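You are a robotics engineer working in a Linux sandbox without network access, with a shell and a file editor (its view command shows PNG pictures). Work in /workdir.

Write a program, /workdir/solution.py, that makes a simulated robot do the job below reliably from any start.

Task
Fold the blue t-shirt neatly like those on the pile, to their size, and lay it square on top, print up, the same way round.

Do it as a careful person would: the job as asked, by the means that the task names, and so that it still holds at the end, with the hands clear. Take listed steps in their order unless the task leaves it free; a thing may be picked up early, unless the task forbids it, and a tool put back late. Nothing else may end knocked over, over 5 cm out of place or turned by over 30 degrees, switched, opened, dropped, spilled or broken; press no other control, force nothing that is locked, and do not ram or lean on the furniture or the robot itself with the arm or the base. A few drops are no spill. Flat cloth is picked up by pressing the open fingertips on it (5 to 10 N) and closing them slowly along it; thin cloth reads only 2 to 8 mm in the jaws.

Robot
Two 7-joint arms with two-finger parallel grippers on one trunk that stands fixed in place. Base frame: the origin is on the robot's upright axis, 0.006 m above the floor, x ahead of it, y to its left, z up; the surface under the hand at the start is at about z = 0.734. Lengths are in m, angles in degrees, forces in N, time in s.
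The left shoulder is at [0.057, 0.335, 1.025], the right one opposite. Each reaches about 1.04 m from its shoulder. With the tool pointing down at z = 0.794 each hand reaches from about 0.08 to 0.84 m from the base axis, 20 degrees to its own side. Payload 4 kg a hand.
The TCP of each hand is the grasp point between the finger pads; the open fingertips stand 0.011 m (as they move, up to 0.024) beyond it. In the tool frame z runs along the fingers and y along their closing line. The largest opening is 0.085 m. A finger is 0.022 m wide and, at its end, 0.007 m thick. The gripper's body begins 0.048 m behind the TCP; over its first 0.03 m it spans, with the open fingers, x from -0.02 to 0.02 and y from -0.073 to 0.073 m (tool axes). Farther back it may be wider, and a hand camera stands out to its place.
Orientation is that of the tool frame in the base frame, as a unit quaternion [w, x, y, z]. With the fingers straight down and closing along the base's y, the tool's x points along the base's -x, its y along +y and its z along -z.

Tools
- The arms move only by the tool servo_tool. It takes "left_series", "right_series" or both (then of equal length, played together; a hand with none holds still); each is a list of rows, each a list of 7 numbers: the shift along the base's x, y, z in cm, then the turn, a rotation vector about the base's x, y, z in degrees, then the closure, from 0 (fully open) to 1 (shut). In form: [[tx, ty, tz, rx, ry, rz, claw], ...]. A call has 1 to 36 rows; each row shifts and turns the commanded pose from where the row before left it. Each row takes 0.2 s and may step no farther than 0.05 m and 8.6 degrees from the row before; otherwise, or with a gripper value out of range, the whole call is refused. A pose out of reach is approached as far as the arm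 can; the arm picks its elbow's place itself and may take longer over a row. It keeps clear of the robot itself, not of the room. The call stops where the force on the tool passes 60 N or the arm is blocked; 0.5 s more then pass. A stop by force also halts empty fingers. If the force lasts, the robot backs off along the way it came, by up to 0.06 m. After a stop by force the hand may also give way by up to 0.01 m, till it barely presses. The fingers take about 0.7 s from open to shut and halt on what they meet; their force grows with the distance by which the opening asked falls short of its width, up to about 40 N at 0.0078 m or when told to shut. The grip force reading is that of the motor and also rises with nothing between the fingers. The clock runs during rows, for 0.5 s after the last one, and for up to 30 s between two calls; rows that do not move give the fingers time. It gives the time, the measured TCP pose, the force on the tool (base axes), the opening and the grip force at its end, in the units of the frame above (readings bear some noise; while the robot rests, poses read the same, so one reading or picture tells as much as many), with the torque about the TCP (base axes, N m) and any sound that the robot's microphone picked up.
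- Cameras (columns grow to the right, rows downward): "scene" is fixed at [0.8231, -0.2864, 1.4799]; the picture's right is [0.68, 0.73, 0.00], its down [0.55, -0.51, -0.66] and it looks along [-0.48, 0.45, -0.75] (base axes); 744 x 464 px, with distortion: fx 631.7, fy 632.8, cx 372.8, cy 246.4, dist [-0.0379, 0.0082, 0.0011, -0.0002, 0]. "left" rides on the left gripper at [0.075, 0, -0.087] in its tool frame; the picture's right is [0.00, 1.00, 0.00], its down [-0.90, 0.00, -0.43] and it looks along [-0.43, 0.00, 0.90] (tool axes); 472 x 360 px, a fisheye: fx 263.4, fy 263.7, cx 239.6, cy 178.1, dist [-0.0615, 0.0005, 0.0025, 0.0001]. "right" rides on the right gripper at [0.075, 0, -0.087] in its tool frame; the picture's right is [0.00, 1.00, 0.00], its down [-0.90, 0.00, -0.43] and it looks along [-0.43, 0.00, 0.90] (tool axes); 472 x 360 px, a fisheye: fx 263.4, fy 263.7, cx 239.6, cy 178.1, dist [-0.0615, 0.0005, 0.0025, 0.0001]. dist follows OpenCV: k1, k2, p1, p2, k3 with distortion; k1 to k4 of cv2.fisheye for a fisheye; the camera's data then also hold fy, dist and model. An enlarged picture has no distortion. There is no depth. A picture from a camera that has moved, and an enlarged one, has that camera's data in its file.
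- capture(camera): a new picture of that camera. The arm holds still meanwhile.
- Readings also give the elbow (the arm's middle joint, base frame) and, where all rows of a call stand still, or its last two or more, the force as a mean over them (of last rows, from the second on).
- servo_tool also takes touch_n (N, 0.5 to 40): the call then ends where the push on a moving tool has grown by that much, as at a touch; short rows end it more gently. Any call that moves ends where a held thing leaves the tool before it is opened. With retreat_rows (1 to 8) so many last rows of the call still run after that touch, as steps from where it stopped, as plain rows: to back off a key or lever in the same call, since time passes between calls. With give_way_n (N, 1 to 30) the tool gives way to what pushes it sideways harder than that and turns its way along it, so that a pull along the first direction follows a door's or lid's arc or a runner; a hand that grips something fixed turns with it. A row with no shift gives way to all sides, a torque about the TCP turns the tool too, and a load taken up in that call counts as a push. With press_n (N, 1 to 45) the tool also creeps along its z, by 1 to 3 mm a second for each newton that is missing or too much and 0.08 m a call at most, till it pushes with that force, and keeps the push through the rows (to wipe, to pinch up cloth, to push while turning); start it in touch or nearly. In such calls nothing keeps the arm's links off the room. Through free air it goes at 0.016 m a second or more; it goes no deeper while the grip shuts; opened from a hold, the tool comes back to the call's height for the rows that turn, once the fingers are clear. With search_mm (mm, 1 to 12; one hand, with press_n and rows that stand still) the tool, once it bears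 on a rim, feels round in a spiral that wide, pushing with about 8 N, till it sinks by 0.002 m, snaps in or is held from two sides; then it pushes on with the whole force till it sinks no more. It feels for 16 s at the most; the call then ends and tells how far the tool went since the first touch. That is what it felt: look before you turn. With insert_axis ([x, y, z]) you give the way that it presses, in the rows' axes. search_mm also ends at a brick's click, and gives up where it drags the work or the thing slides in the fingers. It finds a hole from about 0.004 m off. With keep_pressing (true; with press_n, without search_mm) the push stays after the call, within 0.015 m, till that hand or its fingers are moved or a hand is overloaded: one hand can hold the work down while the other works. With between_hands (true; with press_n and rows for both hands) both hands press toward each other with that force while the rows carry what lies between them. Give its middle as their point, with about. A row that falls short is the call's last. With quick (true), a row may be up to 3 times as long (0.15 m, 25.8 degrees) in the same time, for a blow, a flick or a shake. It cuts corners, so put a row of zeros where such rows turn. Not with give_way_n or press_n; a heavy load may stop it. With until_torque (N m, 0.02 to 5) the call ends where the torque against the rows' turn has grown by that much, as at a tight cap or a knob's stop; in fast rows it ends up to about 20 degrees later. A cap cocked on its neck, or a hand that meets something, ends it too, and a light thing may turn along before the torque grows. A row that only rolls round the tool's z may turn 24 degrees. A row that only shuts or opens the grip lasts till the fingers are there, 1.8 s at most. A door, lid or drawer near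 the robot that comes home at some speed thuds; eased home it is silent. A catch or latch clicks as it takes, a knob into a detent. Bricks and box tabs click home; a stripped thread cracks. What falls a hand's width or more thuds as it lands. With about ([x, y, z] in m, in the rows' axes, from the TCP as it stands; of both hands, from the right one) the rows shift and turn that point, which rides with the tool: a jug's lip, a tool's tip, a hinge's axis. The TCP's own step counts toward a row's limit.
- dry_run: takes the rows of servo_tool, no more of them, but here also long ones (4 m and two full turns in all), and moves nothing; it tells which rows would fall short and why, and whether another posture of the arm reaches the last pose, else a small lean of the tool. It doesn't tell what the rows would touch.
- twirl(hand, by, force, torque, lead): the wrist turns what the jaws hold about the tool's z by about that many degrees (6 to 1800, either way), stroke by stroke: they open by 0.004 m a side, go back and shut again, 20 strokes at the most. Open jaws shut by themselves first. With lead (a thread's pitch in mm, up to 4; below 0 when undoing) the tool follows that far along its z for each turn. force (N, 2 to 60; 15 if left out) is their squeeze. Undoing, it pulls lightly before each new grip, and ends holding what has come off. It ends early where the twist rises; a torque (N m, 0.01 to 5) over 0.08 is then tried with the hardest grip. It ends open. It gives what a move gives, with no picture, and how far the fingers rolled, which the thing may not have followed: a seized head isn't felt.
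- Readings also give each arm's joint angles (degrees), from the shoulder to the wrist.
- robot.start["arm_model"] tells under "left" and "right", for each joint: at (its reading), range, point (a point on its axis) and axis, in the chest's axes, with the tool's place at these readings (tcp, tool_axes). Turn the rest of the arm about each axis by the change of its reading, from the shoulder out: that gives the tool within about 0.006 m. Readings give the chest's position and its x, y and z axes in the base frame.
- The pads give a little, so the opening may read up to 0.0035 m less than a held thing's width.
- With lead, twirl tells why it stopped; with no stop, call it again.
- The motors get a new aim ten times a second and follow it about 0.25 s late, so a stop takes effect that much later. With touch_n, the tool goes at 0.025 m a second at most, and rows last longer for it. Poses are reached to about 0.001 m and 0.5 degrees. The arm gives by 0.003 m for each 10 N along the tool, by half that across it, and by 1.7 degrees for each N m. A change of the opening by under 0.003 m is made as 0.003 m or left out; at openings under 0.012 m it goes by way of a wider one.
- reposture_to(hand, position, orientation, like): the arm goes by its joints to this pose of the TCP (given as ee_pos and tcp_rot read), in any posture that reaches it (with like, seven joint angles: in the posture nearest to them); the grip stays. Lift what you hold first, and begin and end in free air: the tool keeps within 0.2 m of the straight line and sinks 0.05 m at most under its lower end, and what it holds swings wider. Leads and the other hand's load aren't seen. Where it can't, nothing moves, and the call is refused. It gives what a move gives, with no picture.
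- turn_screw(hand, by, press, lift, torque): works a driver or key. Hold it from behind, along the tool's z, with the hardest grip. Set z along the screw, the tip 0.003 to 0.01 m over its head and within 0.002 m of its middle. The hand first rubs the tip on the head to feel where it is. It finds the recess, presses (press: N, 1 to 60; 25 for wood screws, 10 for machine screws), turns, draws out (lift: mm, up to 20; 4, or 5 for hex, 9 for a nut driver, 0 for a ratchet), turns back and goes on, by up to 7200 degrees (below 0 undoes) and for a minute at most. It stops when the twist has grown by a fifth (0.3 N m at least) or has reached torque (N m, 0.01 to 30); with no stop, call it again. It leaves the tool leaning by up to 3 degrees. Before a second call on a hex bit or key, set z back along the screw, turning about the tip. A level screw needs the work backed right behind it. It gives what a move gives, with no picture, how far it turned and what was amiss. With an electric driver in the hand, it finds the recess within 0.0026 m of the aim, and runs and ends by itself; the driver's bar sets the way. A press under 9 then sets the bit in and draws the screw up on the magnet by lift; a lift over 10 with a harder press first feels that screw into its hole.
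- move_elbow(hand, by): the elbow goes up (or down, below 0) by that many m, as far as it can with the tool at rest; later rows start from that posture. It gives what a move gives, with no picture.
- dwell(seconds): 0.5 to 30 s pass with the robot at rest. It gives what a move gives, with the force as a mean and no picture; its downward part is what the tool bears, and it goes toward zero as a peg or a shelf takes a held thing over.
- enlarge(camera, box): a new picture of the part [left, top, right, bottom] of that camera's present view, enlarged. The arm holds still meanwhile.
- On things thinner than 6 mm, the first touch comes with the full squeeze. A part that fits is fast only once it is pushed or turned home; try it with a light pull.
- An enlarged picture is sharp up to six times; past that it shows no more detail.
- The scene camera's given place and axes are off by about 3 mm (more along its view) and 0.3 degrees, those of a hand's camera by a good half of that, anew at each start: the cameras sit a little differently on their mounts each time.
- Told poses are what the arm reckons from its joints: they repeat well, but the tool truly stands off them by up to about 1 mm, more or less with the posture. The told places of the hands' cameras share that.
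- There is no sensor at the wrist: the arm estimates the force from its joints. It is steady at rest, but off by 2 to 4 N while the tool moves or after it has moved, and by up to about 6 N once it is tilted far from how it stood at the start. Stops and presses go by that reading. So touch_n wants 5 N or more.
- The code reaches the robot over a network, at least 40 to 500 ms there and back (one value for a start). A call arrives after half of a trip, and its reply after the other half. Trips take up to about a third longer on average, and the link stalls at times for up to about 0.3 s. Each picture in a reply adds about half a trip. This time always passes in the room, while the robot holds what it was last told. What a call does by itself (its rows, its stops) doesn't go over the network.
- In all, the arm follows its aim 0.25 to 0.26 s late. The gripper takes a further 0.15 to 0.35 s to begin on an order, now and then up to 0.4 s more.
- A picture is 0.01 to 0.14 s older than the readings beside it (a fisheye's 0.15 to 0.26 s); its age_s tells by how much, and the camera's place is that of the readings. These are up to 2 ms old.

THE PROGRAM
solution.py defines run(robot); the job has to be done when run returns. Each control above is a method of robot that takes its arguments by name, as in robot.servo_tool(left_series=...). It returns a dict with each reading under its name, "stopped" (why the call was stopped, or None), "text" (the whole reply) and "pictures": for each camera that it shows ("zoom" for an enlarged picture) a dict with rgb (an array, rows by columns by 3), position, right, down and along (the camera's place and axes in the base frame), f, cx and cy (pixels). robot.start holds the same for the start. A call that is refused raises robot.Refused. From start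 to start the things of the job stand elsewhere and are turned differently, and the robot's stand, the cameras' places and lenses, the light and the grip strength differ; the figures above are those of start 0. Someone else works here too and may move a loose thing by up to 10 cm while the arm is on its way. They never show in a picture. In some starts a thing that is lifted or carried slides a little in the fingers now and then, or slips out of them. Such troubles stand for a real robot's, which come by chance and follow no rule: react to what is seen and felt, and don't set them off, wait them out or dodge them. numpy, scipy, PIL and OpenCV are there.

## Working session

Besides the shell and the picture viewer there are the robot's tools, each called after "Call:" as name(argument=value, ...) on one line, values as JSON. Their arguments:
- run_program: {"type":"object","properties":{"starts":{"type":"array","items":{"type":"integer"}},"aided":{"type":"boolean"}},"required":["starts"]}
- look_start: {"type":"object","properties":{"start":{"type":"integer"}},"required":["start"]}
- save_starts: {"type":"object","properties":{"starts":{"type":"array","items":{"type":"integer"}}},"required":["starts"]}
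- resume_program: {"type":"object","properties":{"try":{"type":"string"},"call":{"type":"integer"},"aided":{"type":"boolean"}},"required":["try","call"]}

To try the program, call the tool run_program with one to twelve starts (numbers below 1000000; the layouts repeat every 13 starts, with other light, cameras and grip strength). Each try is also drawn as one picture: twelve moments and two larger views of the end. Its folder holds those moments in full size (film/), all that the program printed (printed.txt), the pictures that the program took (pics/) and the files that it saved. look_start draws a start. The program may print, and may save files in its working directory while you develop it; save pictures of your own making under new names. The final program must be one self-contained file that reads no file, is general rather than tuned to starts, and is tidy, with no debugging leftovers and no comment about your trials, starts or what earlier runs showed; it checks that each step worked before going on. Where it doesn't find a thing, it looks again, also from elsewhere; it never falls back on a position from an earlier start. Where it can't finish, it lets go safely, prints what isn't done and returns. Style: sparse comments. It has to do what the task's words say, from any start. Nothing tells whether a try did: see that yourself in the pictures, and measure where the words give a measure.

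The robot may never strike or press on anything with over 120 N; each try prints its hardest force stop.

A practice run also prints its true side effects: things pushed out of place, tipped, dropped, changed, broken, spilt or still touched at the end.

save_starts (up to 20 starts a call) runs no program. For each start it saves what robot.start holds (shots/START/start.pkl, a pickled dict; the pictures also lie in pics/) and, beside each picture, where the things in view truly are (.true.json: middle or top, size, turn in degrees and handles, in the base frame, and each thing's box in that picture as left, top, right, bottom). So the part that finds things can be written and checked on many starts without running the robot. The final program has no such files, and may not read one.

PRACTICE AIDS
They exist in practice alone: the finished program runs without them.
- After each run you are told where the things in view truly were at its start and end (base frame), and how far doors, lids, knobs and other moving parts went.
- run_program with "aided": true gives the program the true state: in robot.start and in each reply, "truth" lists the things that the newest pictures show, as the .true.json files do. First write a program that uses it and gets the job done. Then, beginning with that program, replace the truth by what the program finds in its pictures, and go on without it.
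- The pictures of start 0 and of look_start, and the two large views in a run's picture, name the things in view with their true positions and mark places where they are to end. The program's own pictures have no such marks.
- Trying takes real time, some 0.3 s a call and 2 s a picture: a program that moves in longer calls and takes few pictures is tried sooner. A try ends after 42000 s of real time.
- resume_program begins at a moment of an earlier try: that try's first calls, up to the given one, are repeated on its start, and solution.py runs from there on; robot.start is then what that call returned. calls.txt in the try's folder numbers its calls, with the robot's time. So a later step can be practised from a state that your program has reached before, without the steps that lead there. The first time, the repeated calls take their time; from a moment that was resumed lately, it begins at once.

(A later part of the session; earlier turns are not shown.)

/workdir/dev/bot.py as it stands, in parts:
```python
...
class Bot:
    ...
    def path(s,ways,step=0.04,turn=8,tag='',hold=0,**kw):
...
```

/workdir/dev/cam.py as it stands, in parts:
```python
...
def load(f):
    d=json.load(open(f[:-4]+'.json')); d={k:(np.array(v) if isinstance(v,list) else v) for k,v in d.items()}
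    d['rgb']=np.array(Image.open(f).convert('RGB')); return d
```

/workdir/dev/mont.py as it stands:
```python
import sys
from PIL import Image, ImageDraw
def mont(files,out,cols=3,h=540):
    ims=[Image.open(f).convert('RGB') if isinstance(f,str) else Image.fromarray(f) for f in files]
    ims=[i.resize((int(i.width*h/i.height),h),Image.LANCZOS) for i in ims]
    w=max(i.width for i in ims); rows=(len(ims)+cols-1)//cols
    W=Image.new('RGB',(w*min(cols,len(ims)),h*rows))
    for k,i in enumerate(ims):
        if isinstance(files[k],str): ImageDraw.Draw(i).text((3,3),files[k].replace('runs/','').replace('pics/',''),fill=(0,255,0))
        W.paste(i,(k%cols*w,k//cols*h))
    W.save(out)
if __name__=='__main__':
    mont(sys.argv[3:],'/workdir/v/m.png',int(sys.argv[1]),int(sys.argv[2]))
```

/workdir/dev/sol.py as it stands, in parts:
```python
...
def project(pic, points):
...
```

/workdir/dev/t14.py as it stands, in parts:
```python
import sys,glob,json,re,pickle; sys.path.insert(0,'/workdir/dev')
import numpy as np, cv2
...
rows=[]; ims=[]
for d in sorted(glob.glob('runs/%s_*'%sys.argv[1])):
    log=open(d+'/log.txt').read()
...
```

View /workdir/v/m.png

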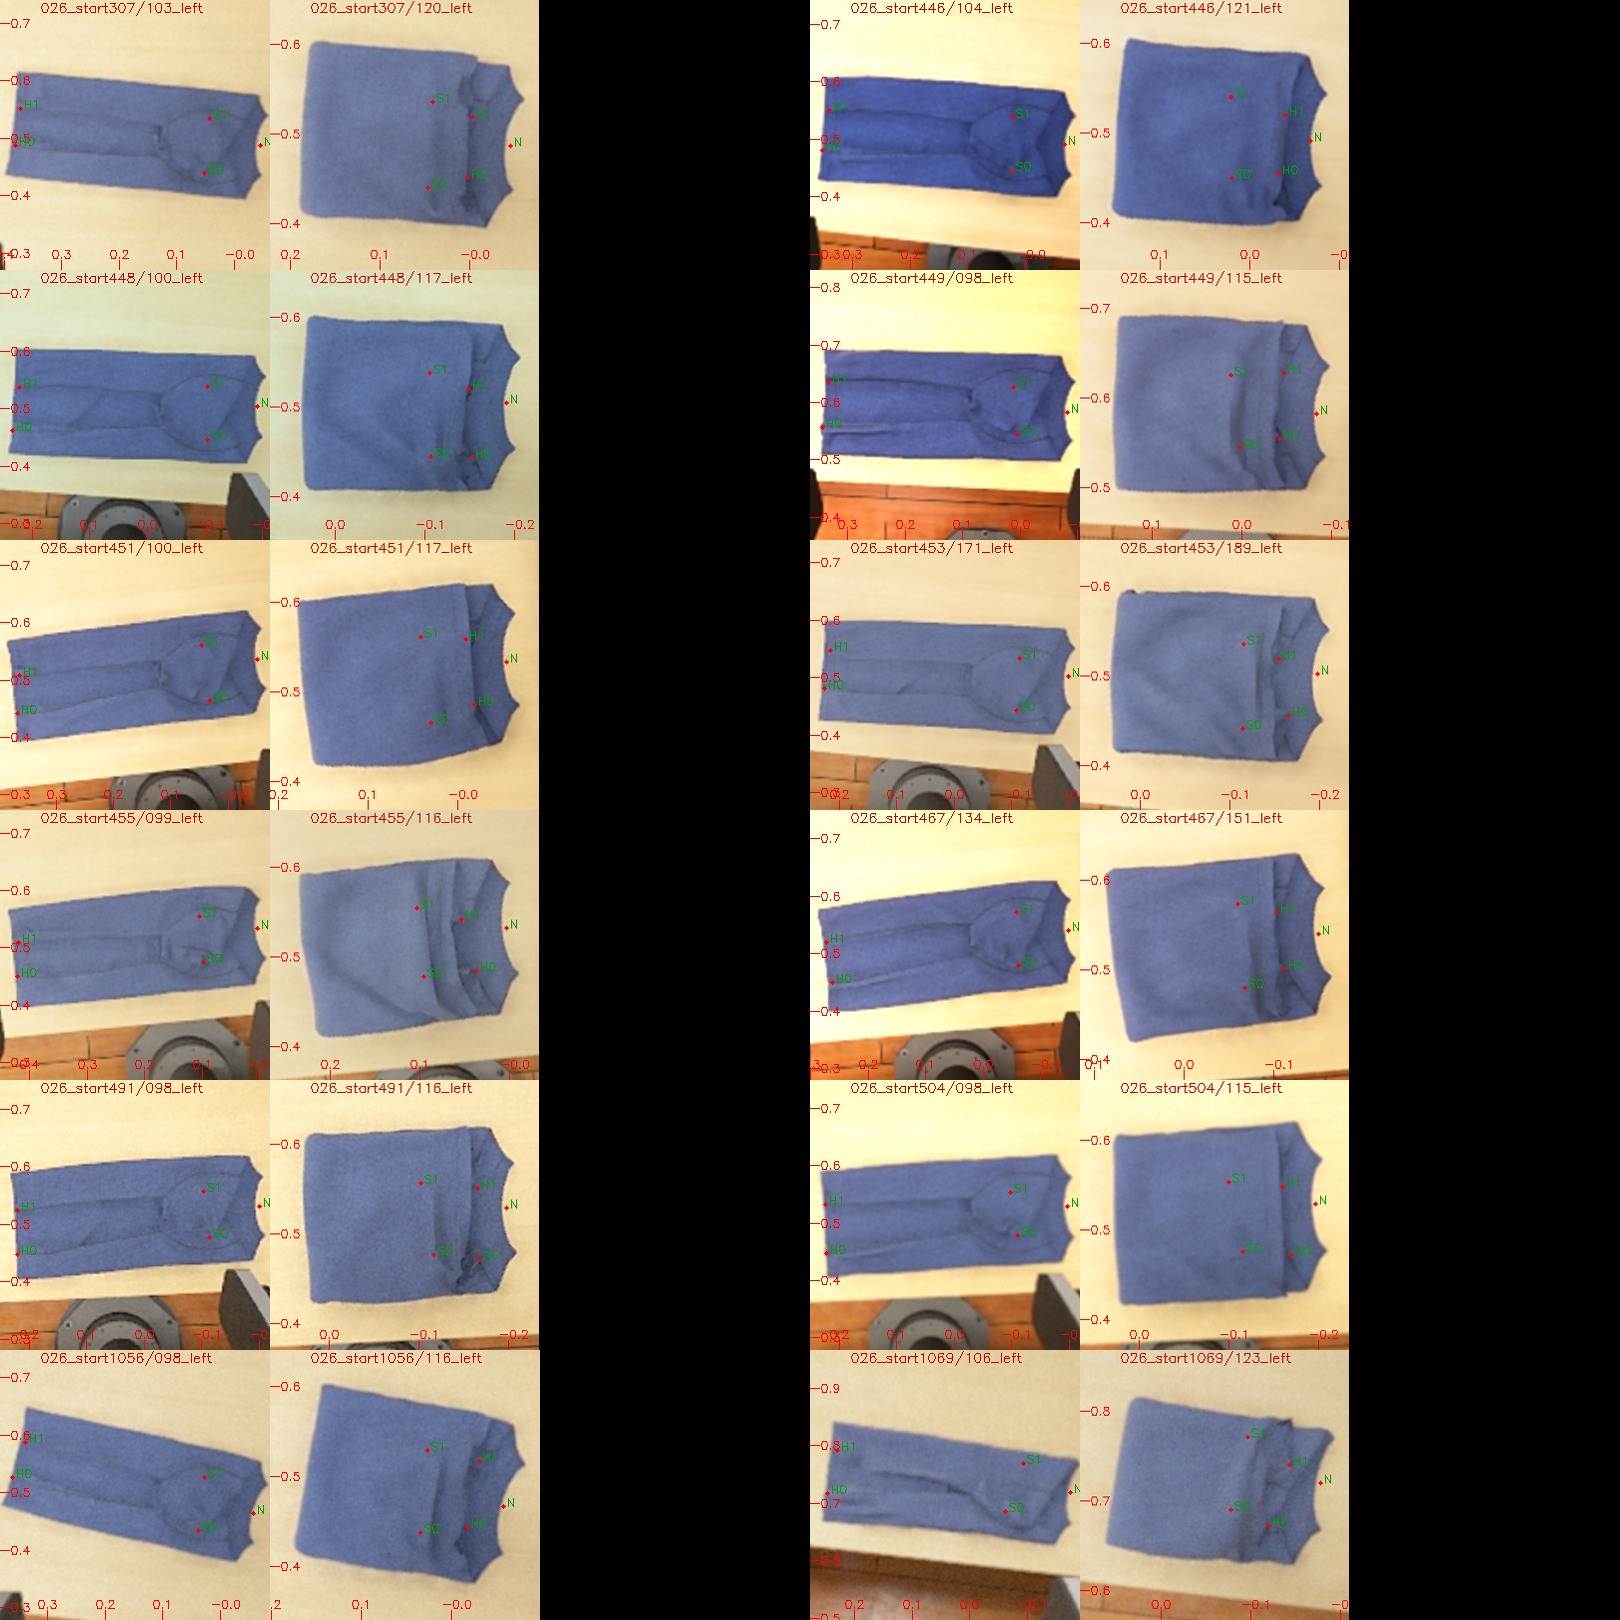

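```bash
cd /workdir && cat > dev/side.py <<'E'
# side.py RUN: the stack in the last scene picture
import sys,glob,json; sys.path.insert(0,'/workdir/dev')
import numpy as np, cv2
from cam import load
from sol import project
from mont import mont
ims=[]
for d in sorted(glob.glob('runs/%s_*'%sys.argv[1])):
    fs=sorted(glob.glob(d+'/caps/*scene.png'))
    if not fs: continue
    p=load(fs[-1]); t=[t for t in json.loads(p['truth']) if 'neck' in t][0]
    u,v,_=project(p,np.array(t['centre'])); im=cv2.getRectSubPix(np.ascontiguousarray(p['rgb']),(280,240),(float(u),float(v)))
    cv2.putText(im,d[-4:],(2,14),0,0.5,(255,0,0)); ims.append(im)
mont(ims,'/workdir/v/m.png',4,340)
E
python3 dev/side.py 026; grep -v '^snap' runs/026_start1069/log.txt | tail -22 | cut -c1-260
```

```text
#197 persist/put_down t=475.6 real=5024 L[0.489 0.08  1.269] F[ 2 -3  2] w85.3 g0 q-16,-52 R[ 0.501 -0.25   1.271] F[0 0 2] w85.3 g0 q-1,-21 e-0.35 
#198 persist/put_down/part t=476.6 real=5025 L[0.488 0.11  1.268] F[ 1 -3  2] w85.3 g0 q-14,-48 R[ 0.501 -0.28   1.27 ] F[-1  0 -1] w85.3 g0 q4,-14 e-0.35 
#199 persist/put_down/park/travel t=478.7 real=5026 L[0.49  0.08  1.269] F[ 1 -2  1] w85.3 g0 q-16,-52 R[ 0.5   -0.25   1.271] F[-2 -1  0] w85.3 g0 q-1,-21 e-0.35 
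slide 1 -0.09 90 [  9.237 -28.904]
#200 persist/return_pile/slide_pile/step_aside/travel t=482.1 real=5029 L[0.551 0.548 1.25 ] F[ 1 -2  1] w85.3 g0 q32,39 R[ 0.5   -0.25   1.271] F[-3  0  0] w85.3 g0 q-1,-21 e-0.35 
#201 persist/return_pile/slide_pile/travel t=486.3 real=5032 L[0.55 0.55 1.25] F[ 0 -2  2] w85.3 g0 q32,39 R[ 0.731 -0.144  0.904] F[-1  0  0] w85.3 g0 q8,-98 e-0.14 
#202 persist/return_pile/slide_pile t=488.5 real=5033 R[ 0.731 -0.143  0.761] F[-1  1  0] w85.3 g0 q9,-106 e-0.13 
#203 persist/return_pile/slide_pile t=491.7 real=5075 R[ 0.773 -0.27   0.765] F[-1  3  5] w85.6 g1 q10,-98 e-0.20 
#204 persist/return_pile/slide_pile t=492.9 real=5083 R[ 0.759 -0.234  0.769] F[-1  1  2] w85.3 g0 q10,-100 e-0.17 
#205 persist/return_pile/slide_pile t=495.2 real=5085 R[ 0.759 -0.233  0.903] F[-1  0  1] w85.3 g0 q11,-92 e-0.19 
#206 persist/return_pile/parcel_at/step_aside/travel t=497.9 real=5086 L[0.55  0.55  1.249] F[ 1 -3  1] w85.3 g0 q32,39 R[ 0.759 -0.234  0.904] F[-1  0  0] w85.3 g0 q11,-92 e-0.19 
#207 persist/return_pile/parcel_at/look/travel t=500.4 real=5088 L[0.55  0.55  1.249] F[ 2 -2  2] w85.3 g0 q32,39 R[ 0.748 -0.368  1.093] F[-2  0 -2] w85.3 g0 q-38,-10 e-0.41 
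#208 persist/return_pile/parcel_at/look t=501.6 real=5090 e-0.41 
#209 cap right persist/return_pile/parcel_at/look/view ([[0.871, -0.37, 0.808], [0.899, -0.43, 0.79], [0.839, -0.398, 0.794], [0.819, -0.475, 0.789]], [0.899, -0.421, 0.802], 0.22)
home [ 0.011 -0.013] -17.6
#210 persist/return_pile/park/travel t=505.6 real=5093 L[0.491 0.082 1.269] F[ 1 -3  2] w85.3 g0 q-15,-52 R[ 0.5   -0.248  1.271] F[-2 -1  0] w85.3 g0 q-44,-4 e-0.27 
#211 persist/return_pile/park/raise_elbow/reposture t=509.2 real=5095 R[ 0.5  -0.25  1.27] F[ 0 -1  1] w85.3 g0 q-1,-21 e-0.35 
#212 step_aside/travel t=512.0 real=5097 L[0.55  0.552 1.249] F[ 1 -3  0] w85.3 g0 q33,40 R[ 0.5  -0.25  1.27] F[ 0 -1  1] w85.3 g0 q-1,-21 e-0.35 
#213 look/travel t=514.7 real=5099 L[0.55 0.55 1.25] F[ 2 -1  1] w85.3 g0 q33,39 R[ 0.662 -0.322  1.1  ] F[-1  0  0] w85.3 g0 q8,3 e-0.32 
#214 look t=516.0 real=5100 e-0.32 
#215 cap right look/view ([[0.871, -0.37, 0.808], [0.899, -0.43, 0.79], [0.839, -0.398, 0.794], [0.819, -0.475, 0.789]], [0.899, -0.421, 0.802], 0.22)
#216 cap scene view ([[0.871, -0.37, 0.808], [0.899, -0.43, 0.79], [0.839, -0.398, 0.794], [0.819, -0.475, 0.789]], [0.899, -0.421, 0.802], 0.22)
```

View /workdir/v/m.png

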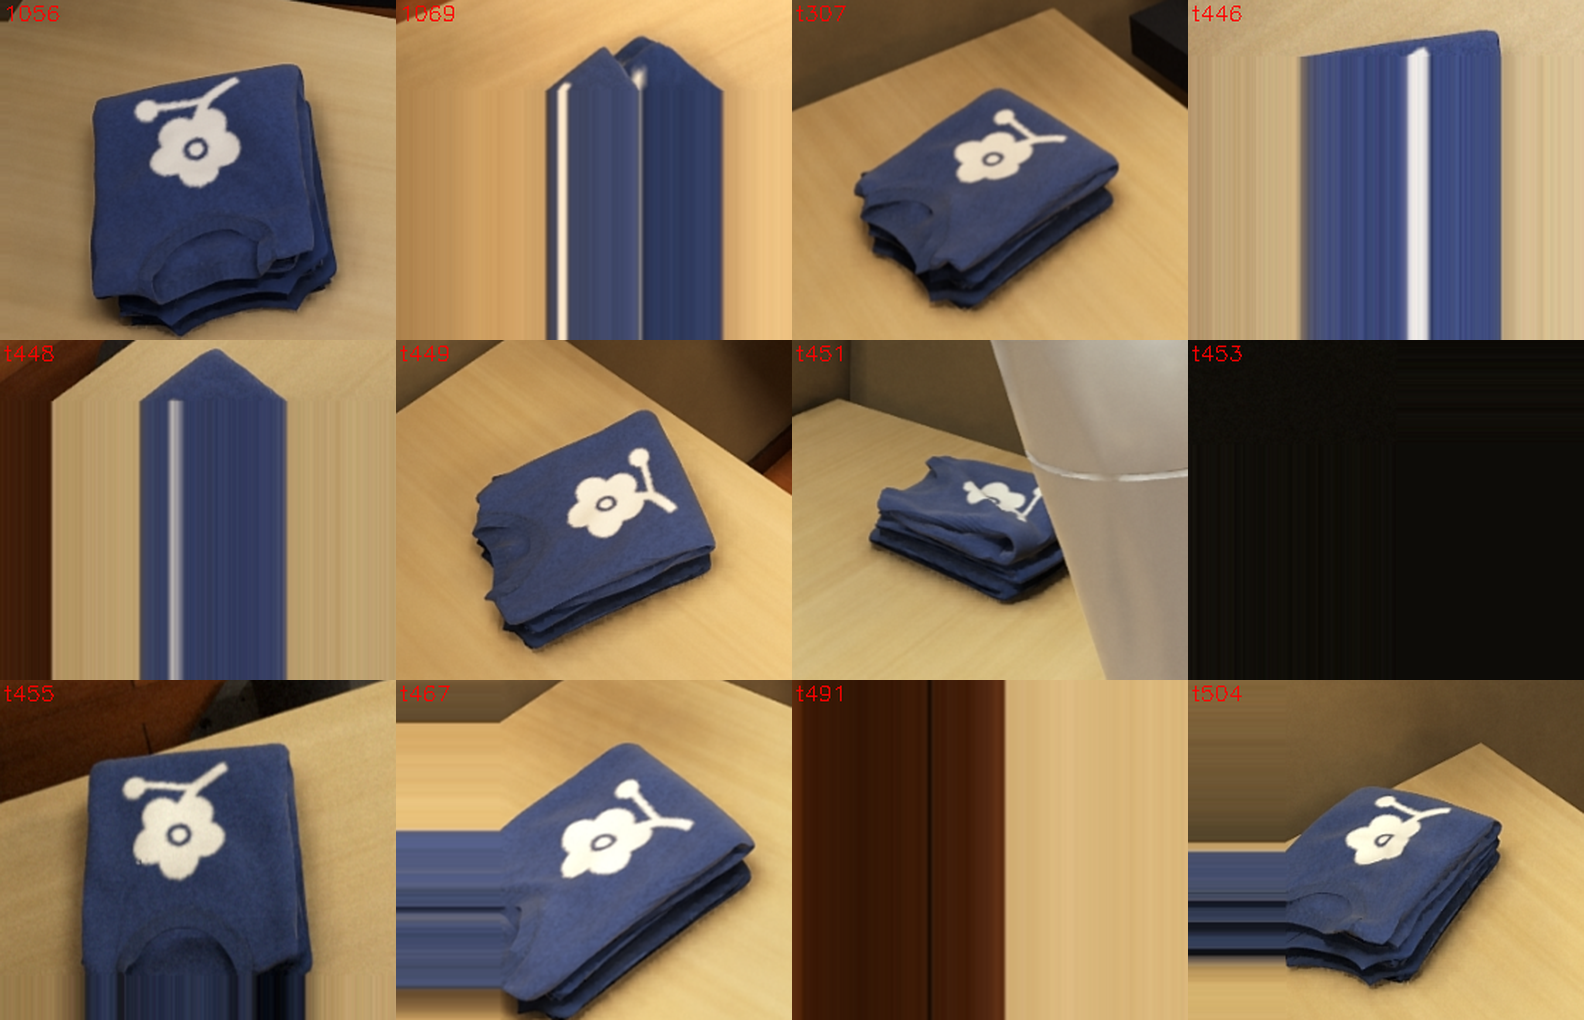

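```bash
cd /workdir && grep -v '^snap' runs/026_start1069/log.txt | awk '/^parcel/{f=1} f' | head -60 | cut -c1-230; python3 - <<'E'
import glob,json
for f in sorted(glob.glob('runs/026_start1069/caps/*.json')):
    tr=json.loads(json.load(open(f))['truth']) or []
    print(f[-15:],[(t['centre'][:2],t['yaw']) for t in tr if 'yaw' in t])
E
```

```text
parcel [-0.    -0.001] 1.4 [0.242 0.166 0.902]
#124 persist/attempt/stack/locate_pile/parcel_at/step_aside/travel t=343.5 real=2794 L[0.551 0.549 1.25 ] F[ 1 -1  1] w85.3 g0 q11,34 R[ 0.55  -0.351  1.25 ] F[-1 -1  0] w85.3 g0 q27,15 e-0.32 
#125 persist/attempt/stack/locate_pile/parcel_at/look/travel t=346.2 real=2797 L[0.55 0.55 1.25] F[ 1 -2  1] w85.3 g0 q11,35 R[ 0.748 -0.37   1.07 ] F[0 0 0] w85.3 g0 q26,8 e-0.32 
#126 persist/attempt/stack/locate_pile/parcel_at/look t=347.5 real=2798 e-0.32 
#127 cap right persist/attempt/stack/locate_pile/parcel_at/look/view ([[0.673, -0.12, 0.763], [0.74, -0.144, 0.765], [0.69, -0.078, 0.764], [0.771, -0.097, 0.751]], [0.72, -0.178, 0.744], 0.26)
pile [ 0.038  0.802 -0.372 21.345  0.224  0.182  0.921]
slide 10 0.08 91 [ 17.048 -41.298]
#128 persist/attempt/stack/fetch_pile/slide_pile/step_aside/travel t=354.0 real=2806 L[0.55 0.55 1.25] F[ 2 -2  1] w85.3 g0 q11,35 R[ 0.748 -0.37   1.068] F[ 0 -1 -1] w85.3 g0 q26,8 e-0.31 
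#129 persist/attempt/stack/fetch_pile/slide_pile/travel t=356.3 real=2807 L[0.55 0.55 1.25] F[ 0 -1  2] w85.3 g0 q11,35 R[ 0.845 -0.483  0.899] F[0 0 0] w85.3 g0 q75,-62 e-0.22 
#130 persist/attempt/stack/fetch_pile/slide_pile/raise_elbow/reposture t=361.2 real=2811 R[ 0.846 -0.482  0.9  ] F[0 0 0] w85.3 g0 q0,-84 e-0.31 
#131 persist/attempt/stack/fetch_pile/slide_pile t=363.2 real=2812 R[ 0.847 -0.485  0.77 ] F[-2 -3 12] w85.3 g0 q4,-94 e-0.30 
#132 persist/attempt/stack/fetch_pile/slide_pile t=366.1 real=2841 R[ 0.802 -0.368  0.767] F[ 0 -4  9] w85.3 g0 q4,-106 e-0.23 
#133 persist/attempt/stack/fetch_pile/slide_pile t=367.3 real=2867 R[ 0.815 -0.403  0.769] F[0 1 3] w85.3 g0 q4,-102 e-0.25 
#134 persist/attempt/stack/fetch_pile/slide_pile t=369.6 real=2872 R[ 0.815 -0.403  0.899] F[0 0 1] w85.3 g0 q1,-93 e-0.26 
#135 persist/attempt/stack/fetch_pile/locate_pile/parcel_at/step_aside/travel t=372.4 real=2873 L[0.55 0.55 1.25] F[ 1 -1  1] w85.3 g0 q11,35 R[ 0.815 -0.403  0.9  ] F[1 1 0] w85.3 g0 q1,-93 e-0.26 
#136 persist/attempt/stack/fetch_pile/locate_pile/parcel_at/look/travel t=375.4 real=2876 L[0.55 0.55 1.25] F[ 0 -3  1] w85.3 g0 q11,35 R[ 0.719 -0.3    1.068] F[-1 -1  0] w85.3 g0 q-46,-15 e-0.40 
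#137 persist/attempt/stack/fetch_pile/locate_pile/parcel_at/look t=376.7 real=2876 e-0.40 
#138 cap right persist/attempt/stack/fetch_pile/locate_pile/parcel_at/look/view ([[0.674, -0.12, 0.763], [0.742, -0.142, 0.764], [0.69, -0.078, 0.764], [0.771, -0.095, 0.752]], [0.722, -0.176, 0.744], 0.25)
pile [ 0.038  0.775 -0.286 17.711  0.224  0.181  0.918]
#139 persist/attempt/stack/park/travel t=380.7 real=2880 L[0.491 0.081 1.269] F[ 1 -2  2] w85.3 g0 q-33,-53 R[ 0.501 -0.25   1.27 ] F[-2 -1  0] w85.3 g0 q-45,-3 e-0.27 
#140 persist/attempt/stack/park/raise_elbow/reposture t=383.8 real=2882 L[0.49 0.08 1.27] F[ 1 -3  1] w85.3 g0 q-4,-51 e-0.27 
#141 persist/attempt/stack/park/raise_elbow/reposture t=388.2 real=2885 R[ 0.5   -0.249  1.27 ] F[-2  0  0] w85.3 g0 q-1,-21 e-0.35 
stack 136 0.078
 left 157(11,2) 159(7,4) 165(21,-15) 163(13,-17) 162(9,-17) 163(9,-17) 138(12,-13) 113(22,-10) 87(35,-12) 88(37,-7) 87(38,-8) 86(40,-11) 85(42,-13) 84(43,-14) 78(51,-22) 77(58,-18)
  right 167(13,16) 167(13,14) 168(4,7) 168(5,18) 167(8,23) 165(15,27) 146(9,18) 124(9,7) 102(9,2) 102(10,1) 102(7,-0) 102(7,-1) 102(13,-0) 102(15,1) 101(29,3) 100(34,4)
#142 persist/attempt/stack/pinch/travel t=392.7 real=2889 L[ 0.632 -0.141  0.864] F[ 1 -1  0] w85.3 g0 q-8,-23 R[ 0.755 -0.161  1.006] F[-2  1  1] w85.3 g0 q1,-19 e-0.29 
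#143 persist/attempt/stack/pinch t=393.6 real=2889 R[ 0.755 -0.161  1.007] F[-4  0  0] w85.3 g0 q2,-19 e-0.29 
#144 persist/attempt/stack/pinch/seize/close_on t=395.3 real=2900 L[ 0.633 -0.141  0.762] F[ 1 -2  1] w85.3 g0 q-7,-23 e-0.29 
#145 persist/attempt/stack/pinch/seize/close_on t=396.9 real=2930 L[ 0.633 -0.143  0.759] F[-1  0  6] w85.6 g1 q-8,-23 e-0.29 
#146 persist/attempt/stack/pinch/seize/close_on t=399.7 real=3011 L[ 0.651 -0.104  0.771] F[ 0  0 10] w6.0 g26 q-7,-22 e-0.29 
pinch 0 l off -1.9 lean 5 w 6.0 g 26
#147 persist/attempt/stack/pinch t=401.6 real=3081 L[ 0.643 -0.094  0.775] F[ 4 -1  6] w5.6 g25 q-18,-46 e-0.29 
#148 persist/attempt/stack/pinch/seize/close_on t=403.8 real=3155 R[ 0.762 -0.151  0.778] F[-2  5 16] w82.8 g0 q4,-20 e-0.24 
#149 persist/attempt/stack/pinch/seize/close_on t=405.3 real=3211 R[ 0.761 -0.151  0.779] F[ 0  5 10] w83.6 g0 q4,-20 e-0.25 
#150 persist/attempt/stack/pinch/seize/close_on t=409.1 real=3378 R[ 0.768 -0.122  0.773] F[-2 -1  8] w6.4 g18 q4,-23 e-0.24 
pinch 0 r off 7.0 lean 2 w 6.4 g 18
#151 persist/attempt/stack/lay/snap t=410.3 real=3432 e-0.24 
#152 cap right persist/attempt/stack/lay/snap ([[0.683, -0.105, 0.765], [0.753, -0.115, 0.771], [0.694, -0.07, 0.761], [0.774, -0.083, 0.748]], [0.714, -0.148, 0.748], 0.23)
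#153 cap left persist/attempt/stack/lay/snap ([[0.683, -0.105, 0.765], [0.753, -0.115, 0.771], [0.694, -0.07, 0.761], [0.774, -0.083, 0.748]], [0.714, -0.148, 0.748], 0.23)
#154 persist/attempt/stack/lay/follow t=413.8 real=3536 L[ 0.654 -0.021  1.008] F[1 0 1] w5.6 g25 q-38,-22 R[ 0.774 -0.059  1.001] F[-3 -1 -2] w6.0 g17 q-6,-23 e-0.28 
#155 persist/attempt/stack/lay/snap t=415.1 real=3565 e-0.28 
#156 cap right persist/attempt/stack/lay/snap ([[0.693, -0.025, 0.988], [0.759, -0.051, 1.0], [0.7, -0.025, 0.943], [0.776, -0.043, 0.929]], [0.721, -0.078, 0.977], 0.1)
#157 cap left persist/attempt/stack/lay/snap ([[0.693, -0.025, 0.988], [0.759, -0.051, 1.0], [0.7, -0.027, 0.943], [0.776, -0.044, 0.929]], [0.722, -0.079, 0.977], 0.09)
#158 persist/attempt/stack/lay/snap t=417.8 real=3637 e-0.28 
#159 cap right persist/attempt/stack/lay/snap ([[0.693, -0.025, 0.988], [0.759, -0.051, 1.0], [0.7, -0.026, 0.943], [0.776, -0.044, 0.929]], [0.721, -0.079, 0.977], 0.1)
#160 cap left persist/attempt/stack/lay/snap ([[0.693, -0.025, 0.988], [0.759, -0.051, 1.0], [0.7, -0.026, 0.943], [0.776, -0.043, 0.929]], [0.721, -0.079, 0.977], 0.1)
#161 persist/attempt/stack/lay/follow t=422.6 real=3784 L[ 0.617 -0.27   1.02 ] F[ 1 -2  2] w5.2 g24 q-29,23 R[ 0.666 -0.393  1.027] F[-1  1 -1] w6.0 g16 q15,-64 e-0.34 
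#162 persist/attempt/stack/lay/snap t=423.9 real=3820 e-0.34 
#163 cap right persist/attempt/stack/lay/snap ([[0.643, -0.305, 1.009], [0.666, -0.373, 1.025], [0.656, -0.315, 0.964], [0.669, -0.387, 0.947]], [0.615, -0.355, 0.988], 0.1)
#164 cap left persist/attempt/stack/lay/snap ([[0.643, -0.305, 1.009], [0.666, -0.373, 1.025], [0.656, -0.315, 0.964], [0.669, -0.387, 0.947]], [0.615, -0.355, 0.988], 0.1)
#165 persist/attempt/stack/lay/snap t=426.7 real=3905 e-0.34 
#166 cap right persist/attempt/stack/lay/snap ([[0.643, -0.305, 1.009], [0.666, -0.373, 1.025], [0.656, -0.315, 0.964], [0.669, -0.387, 0.947]], [0.615, -0.355, 0.988], 0.1)
#167 cap left persist/attempt/stack/lay/snap ([[0.643, -0.305, 1.009], [0.666, -0.373, 1.025], [0.656, -0.315, 0.964], [0.669, -0.387, 0.947]], [0.615, -0.355, 0.988], 0.1)
#168 persist/attempt/stack/lay/follow t=431.1 real=4070 L[ 0.732 -0.234  0.886] F[ 2 -2  2] w5.2 g23 q-26,23 R[ 0.783 -0.355  0.892] F[-2  1  0] w6.0 g16 q16,-72 e-0.32 
#169 persist/attempt/stack/lay/snap t=432.4 real=4130 e-0.32 
#170 cap right persist/attempt/stack/lay/snap ([[0.759, -0.268, 0.878], [0.784, -0.335, 0.889], [0.768, -0.283, 0.833], [0.769, -0.357, 0.818]], [0.734, -0.319, 0.853], 0.15)
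#171 cap left persist/attempt/stack/lay/snap ([[0.759, -0.268, 0.878], [0.784, -0.335, 0.889], [0.768, -0.283, 0.833], [0.769, -0.357, 0.818]], [0.734, -0.319, 0.853], 0.15)
#172 persist/attempt/stack/lay/follow t=435.7 real=4278 L[ 0.785 -0.216  0.82 ] F[ 0 -2  4] w5.2 g24 q-23,22 R[ 0.834 -0.339  0.824] F[-1  0  1] w6.0 g17 q14,-72 e-0.32 
#173 persist/attempt/stack/lay/snap t=437.0 real=4341 e-0.32 
#174 cap right persist/attempt/stack/lay/snap ([[0.814, -0.244, 0.82], [0.835, -0.319, 0.822], [0.809, -0.273, 0.794], [0.797, -0.347, 0.789]], [0.79, -0.3, 0.815], 0.19)
/004_right.json []
s/005_left.json []
/009_right.json []
s/010_left.json []
/018_right.json [([0.805, -0.374], -69.0), ([0.812, -0.37], -71.0)]
/026_right.json [([0.805, -0.374], -69.0), ([0.812, -0.37], -71.0)]
s/028_left.json []
s/042_left.json []
s/053_left.json []
s/065_left.json []
s/076_left.json []
s/088_left.json []
s/097_left.json []
s/106_left.json []
s/123_left.json []
/127_right.json [([0.805, -0.374], -69.0), ([0.812, -0.37], -71.0)]
/138_right.json [([0.778, -0.288], -73.0), ([0.786, -0.283], -75.0)]
/152_right.json [([0.795, -0.242], -74.0), ([0.789, -0.289], -75.0)]
s/153_left.json [([0.795, -0.242], -74.0), ([0.789, -0.289], -75.0)]
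/156_right.json [([0.795, -0.242], -74.0), ([0.789, -0.289], -75.0)]
s/157_left.json [([0.795, -0.242], -74.0), ([0.789, -0.289], -75.0)]
/159_right.json [([0.795, -0.242], -74.0), ([0.789, -0.289], -75.0)]
s/160_left.json [([0.795, -0.242], -74.0), ([0.789, -0.289], -75.0)]
/163_right.json [([0.795, -0.242], -74.0), ([0.789, -0.289], -75.0)]
s/164_left.json [([0.795, -0.242], -74.0), ([0.789, -0.289], -75.0)]
/166_right.json [([0.795, -0.242], -74.0), ([0.789, -0.289], -75.0)]
s/167_left.json [([0.795, -0.242], -74.0), ([0.789, -0.289], -75.0)]
/170_right.json [([0.795, -0.242], -74.0), ([0.789, -0.289], -75.0)]
s/171_left.json [([0.795, -0.242], -74.0), ([0.789, -0.289], -75.0)]
/174_right.json [([0.795, -0.242], -74.0), ([0.789, -0.289], -75.0)]
s/175_left.json [([0.795, -0.242], -74.0), ([0.789, -0.289], -75.0)]
/179_right.json [([0.795, -0.242], -74.0), ([0.789, -0.289], -75.0)]
s/180_left.json [([0.795, -0.242], -74.0), ([0.789, -0.289], -75.0)]
/183_right.json [([0.795, -0.242], -74.0), ([0.789, -0.289], -75.0)]
s/184_left.json [([0.795, -0.242], -74.0), ([0.789, -0.289], -75.0)]
/187_right.json [([0.795, -0.241], -74.0), ([0.789, -0.289], -75.0)]
s/188_left.json [([0.795, -0.241], -74.0), ([0.789, -0.289], -75.0)]
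/195_right.json [([0.795, -0.241], -74.0), ([0.789, -0.289], -75.0)]
/209_right.json [([0.833, -0.359], -75.0), ([0.816, -0.367], -75.0)]
/215_right.json [([0.833, -0.359], -75.0), ([0.816, -0.367], -75.0)]
/216_scene.json [([0.833, -0.359], -75.0), ([0.816, -0.367], -75.0)]
```

```bash
cd /workdir && grep -h '^pinch' runs/018_start347/log.txt | tail -3; grep -n 'thick' runs/018_start347/solution.py | head -3; for d in runs/020_* runs/025_* runs/026_*; do echo -n "$d: "; awk '/^stack/{f=1} f&&/^pinch/{printf "%s | ",$0}' $d/log.txt; echo; done; grep -l take_back runs/*/log.txt
```

```text
pinch 0 l off -1.6 lean 0 w 12.7 g 4
pinch 0.004 l off -3.8 lean 0 w 7.3 g 10
pinch 0 r off 0.3 lean -0 w 6.0 g 24
620:    def caught(self, hand, thick):
621:        if thick:
649:    def seize(self, steps, closure, thick):
runs/020_start352: pinch 0 l off -1.1 lean 1 w 8.0 g 29 | pinch 0 r off -0.2 lean -0 w 6.8 g 24 | 
runs/020_start353: pinch 0 l off -1.3 lean 1 w 8.0 g 31 | pinch 0 r off -1.4 lean -0 w 5.6 g 16 | 
runs/020_start356: 
runs/020_start357: pinch 0 l off -0.4 lean 1 w 7.7 g 20 | pinch 0 r off -0.1 lean -0 w 8.8 g 14 | 
runs/020_start360: pinch 0 l off 0.2 lean 1 w 4.1 g 42 | pinch 0 r off -0.1 lean -0 w 7.1 g 36 | 
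runs/020_start363: pinch 0 l off -0.7 lean 1 w 8.4 g 37 | pinch 0 r off -0.4 lean -0 w 7.5 g 22 | 
runs/020_start374: pinch 0 l off -1.0 lean 4 w 8.0 g 12 | pinch 0 r off 0.0 lean 0 w 8.5 g 18 | 
runs/020_start387: pinch 0 l off -1.9 lean 4 w 7.7 g 14 | pinch 0 r off -0.7 lean 0 w 8.8 g 22 | 
runs/020_start400: pinch 0 l off -0.2 lean 2 w 6.5 g 28 | pinch 0 r off -0.6 lean -0 w 8.5 g 25 | pinch 0 r off -0.3 lean 0 w 7.3 g 13 | 
runs/020_start413: pinch 0 l off -0.8 lean 2 w 9.2 g 24 | pinch 0 r off -0.2 lean -0 w 8.8 g 23 | pinch 0 r off 2.6 lean 0 w 4.8 g 24 | 
runs/020_start426: pinch 0 l off -0.2 lean 2 w 8.4 g 18 | pinch 0 r off -0.7 lean -0 w 8.4 g 20 | pinch 0 r off -0.6 lean 0 w 8.7 g 20 | 
runs/020_start439: pinch 0 l off -0.4 lean 4 w 6.8 g 18 | pinch 0 r off 0.5 lean 0 w 8.0 g 35 | 
runs/025_start1004: pinch 0 l off -1.3 lean 1 w 9.6 g 26 | pinch 0 r off -1.5 lean -0 w 7.6 g 23 | 
runs/025_start1032: pinch 0 l off -0.8 lean 2 w 8.8 g 17 | pinch 0 r off -1.1 lean -0 w 8.8 g 20 | 
runs/025_start1043: 
runs/025_start1045: 
runs/025_start1069: 
runs/025_start1071: pinch 0 l off -2.5 lean 1 w 9.6 g 22 | pinch 0 r off -1.9 lean -0 w 8.5 g 18 | 
runs/025_start444: pinch 0 l off -1.6 lean 1 w 7.4 g 29 | pinch 0 r off -0.9 lean -0 w 7.0 g 26 | 
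runs/025_start452: pinch 0 l off -1.3 lean 2 w 8.0 g 21 | pinch 0 r off -0.6 lean -0 w 8.0 g 28 | 
runs/025_start454: pinch 0 l off -0.4 lean 1 w 10.0 g 19 | pinch 0 r off -1.1 lean -0 w 8.5 g 20 | 
runs/025_start465: pinch 0 l off -2.7 lean 2 w 9.6 g 23 | pinch 0 r off -2.1 lean -0 w 8.9 g 19 | 
runs/025_start478: pinch 0 l off -3.0 lean 2 w 7.1 g 21 | pinch 0 r off -1.5 lean -0 w 7.1 g 22 | 
runs/025_start500001: pinch 0 l off -1.4 lean 0 w 7.2 g 26 | pinch 0 r off -1.1 lean -0 w 7.7 g 28 | 
runs/026_start1056: pinch 0 l off -1.4 lean 1 w 8.5 g 15 | pinch 0 r off 0.1 lean -1 w 8.8 g 21 | 
runs/026_start1069: pinch 0 l off -1.9 lean 5 w 6.0 g 26 | pinch 0 r off 7.0 lean 2 w 6.4 g 18 | 
runs/026_start307: pinch 0 l off -1.8 lean 0 w 8.4 g 25 | pinch 0 r off -0.9 lean -0 w 8.1 g 30 | 
runs/026_start446: pinch 0 l off -0.4 lean 0 w 7.7 g 22 | pinch 0 r off -0.7 lean -0 w 8.0 g 23 | 
runs/026_start448: pinch 0 l off -1.3 lean 1 w 8.1 g 23 | pinch 0 r off -1.6 lean -0 w 8.1 g 35 | 
runs/026_start449: pinch 0 l off -1.6 lean 0 w 8.6 g 31 | pinch 0 r off -1.7 lean -0 w 9.0 g 27 | 
runs/026_start451: pinch 0 l off -2.2 lean 1 w 8.9 g 25 | pinch 0 r off -1.5 lean -0 w 8.9 g 22 | 
runs/026_start453: pinch 0 l off -2.5 lean 2 w 8.5 g 39 | pinch 0 r off -1.6 lean -0 w 8.5 g 38 | 
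runs/026_start455: pinch 0 l off -1.0 lean 1 w 8.0 g 20 | pinch 0 r off -1.0 lean -0 w 7.6 g 37 | 
runs/026_start467: pinch 0 l off -2.1 lean 1 w 8.4 g 29 | pinch 0 r off -2.7 lean -0 w 8.0 g 26 | 
runs/026_start491: pinch 0 l off -1.8 lean 2 w 8.6 g 23 | pinch 0 r off -0.5 lean -0 w 8.6 g 19 | 
runs/026_start504: pinch 0 l off -2.0 lean 2 w 8.1 g 40 | pinch 0 r off -0.9 lean -0 w 7.3 g 40 | 
runs/018_start338/log.txt
runs/018_start339/log.txt
runs/018_start342/log.txt
runs/018_start345/log.txt
runs/018_start349/log.txt
runs/018_start350/log.txt
```

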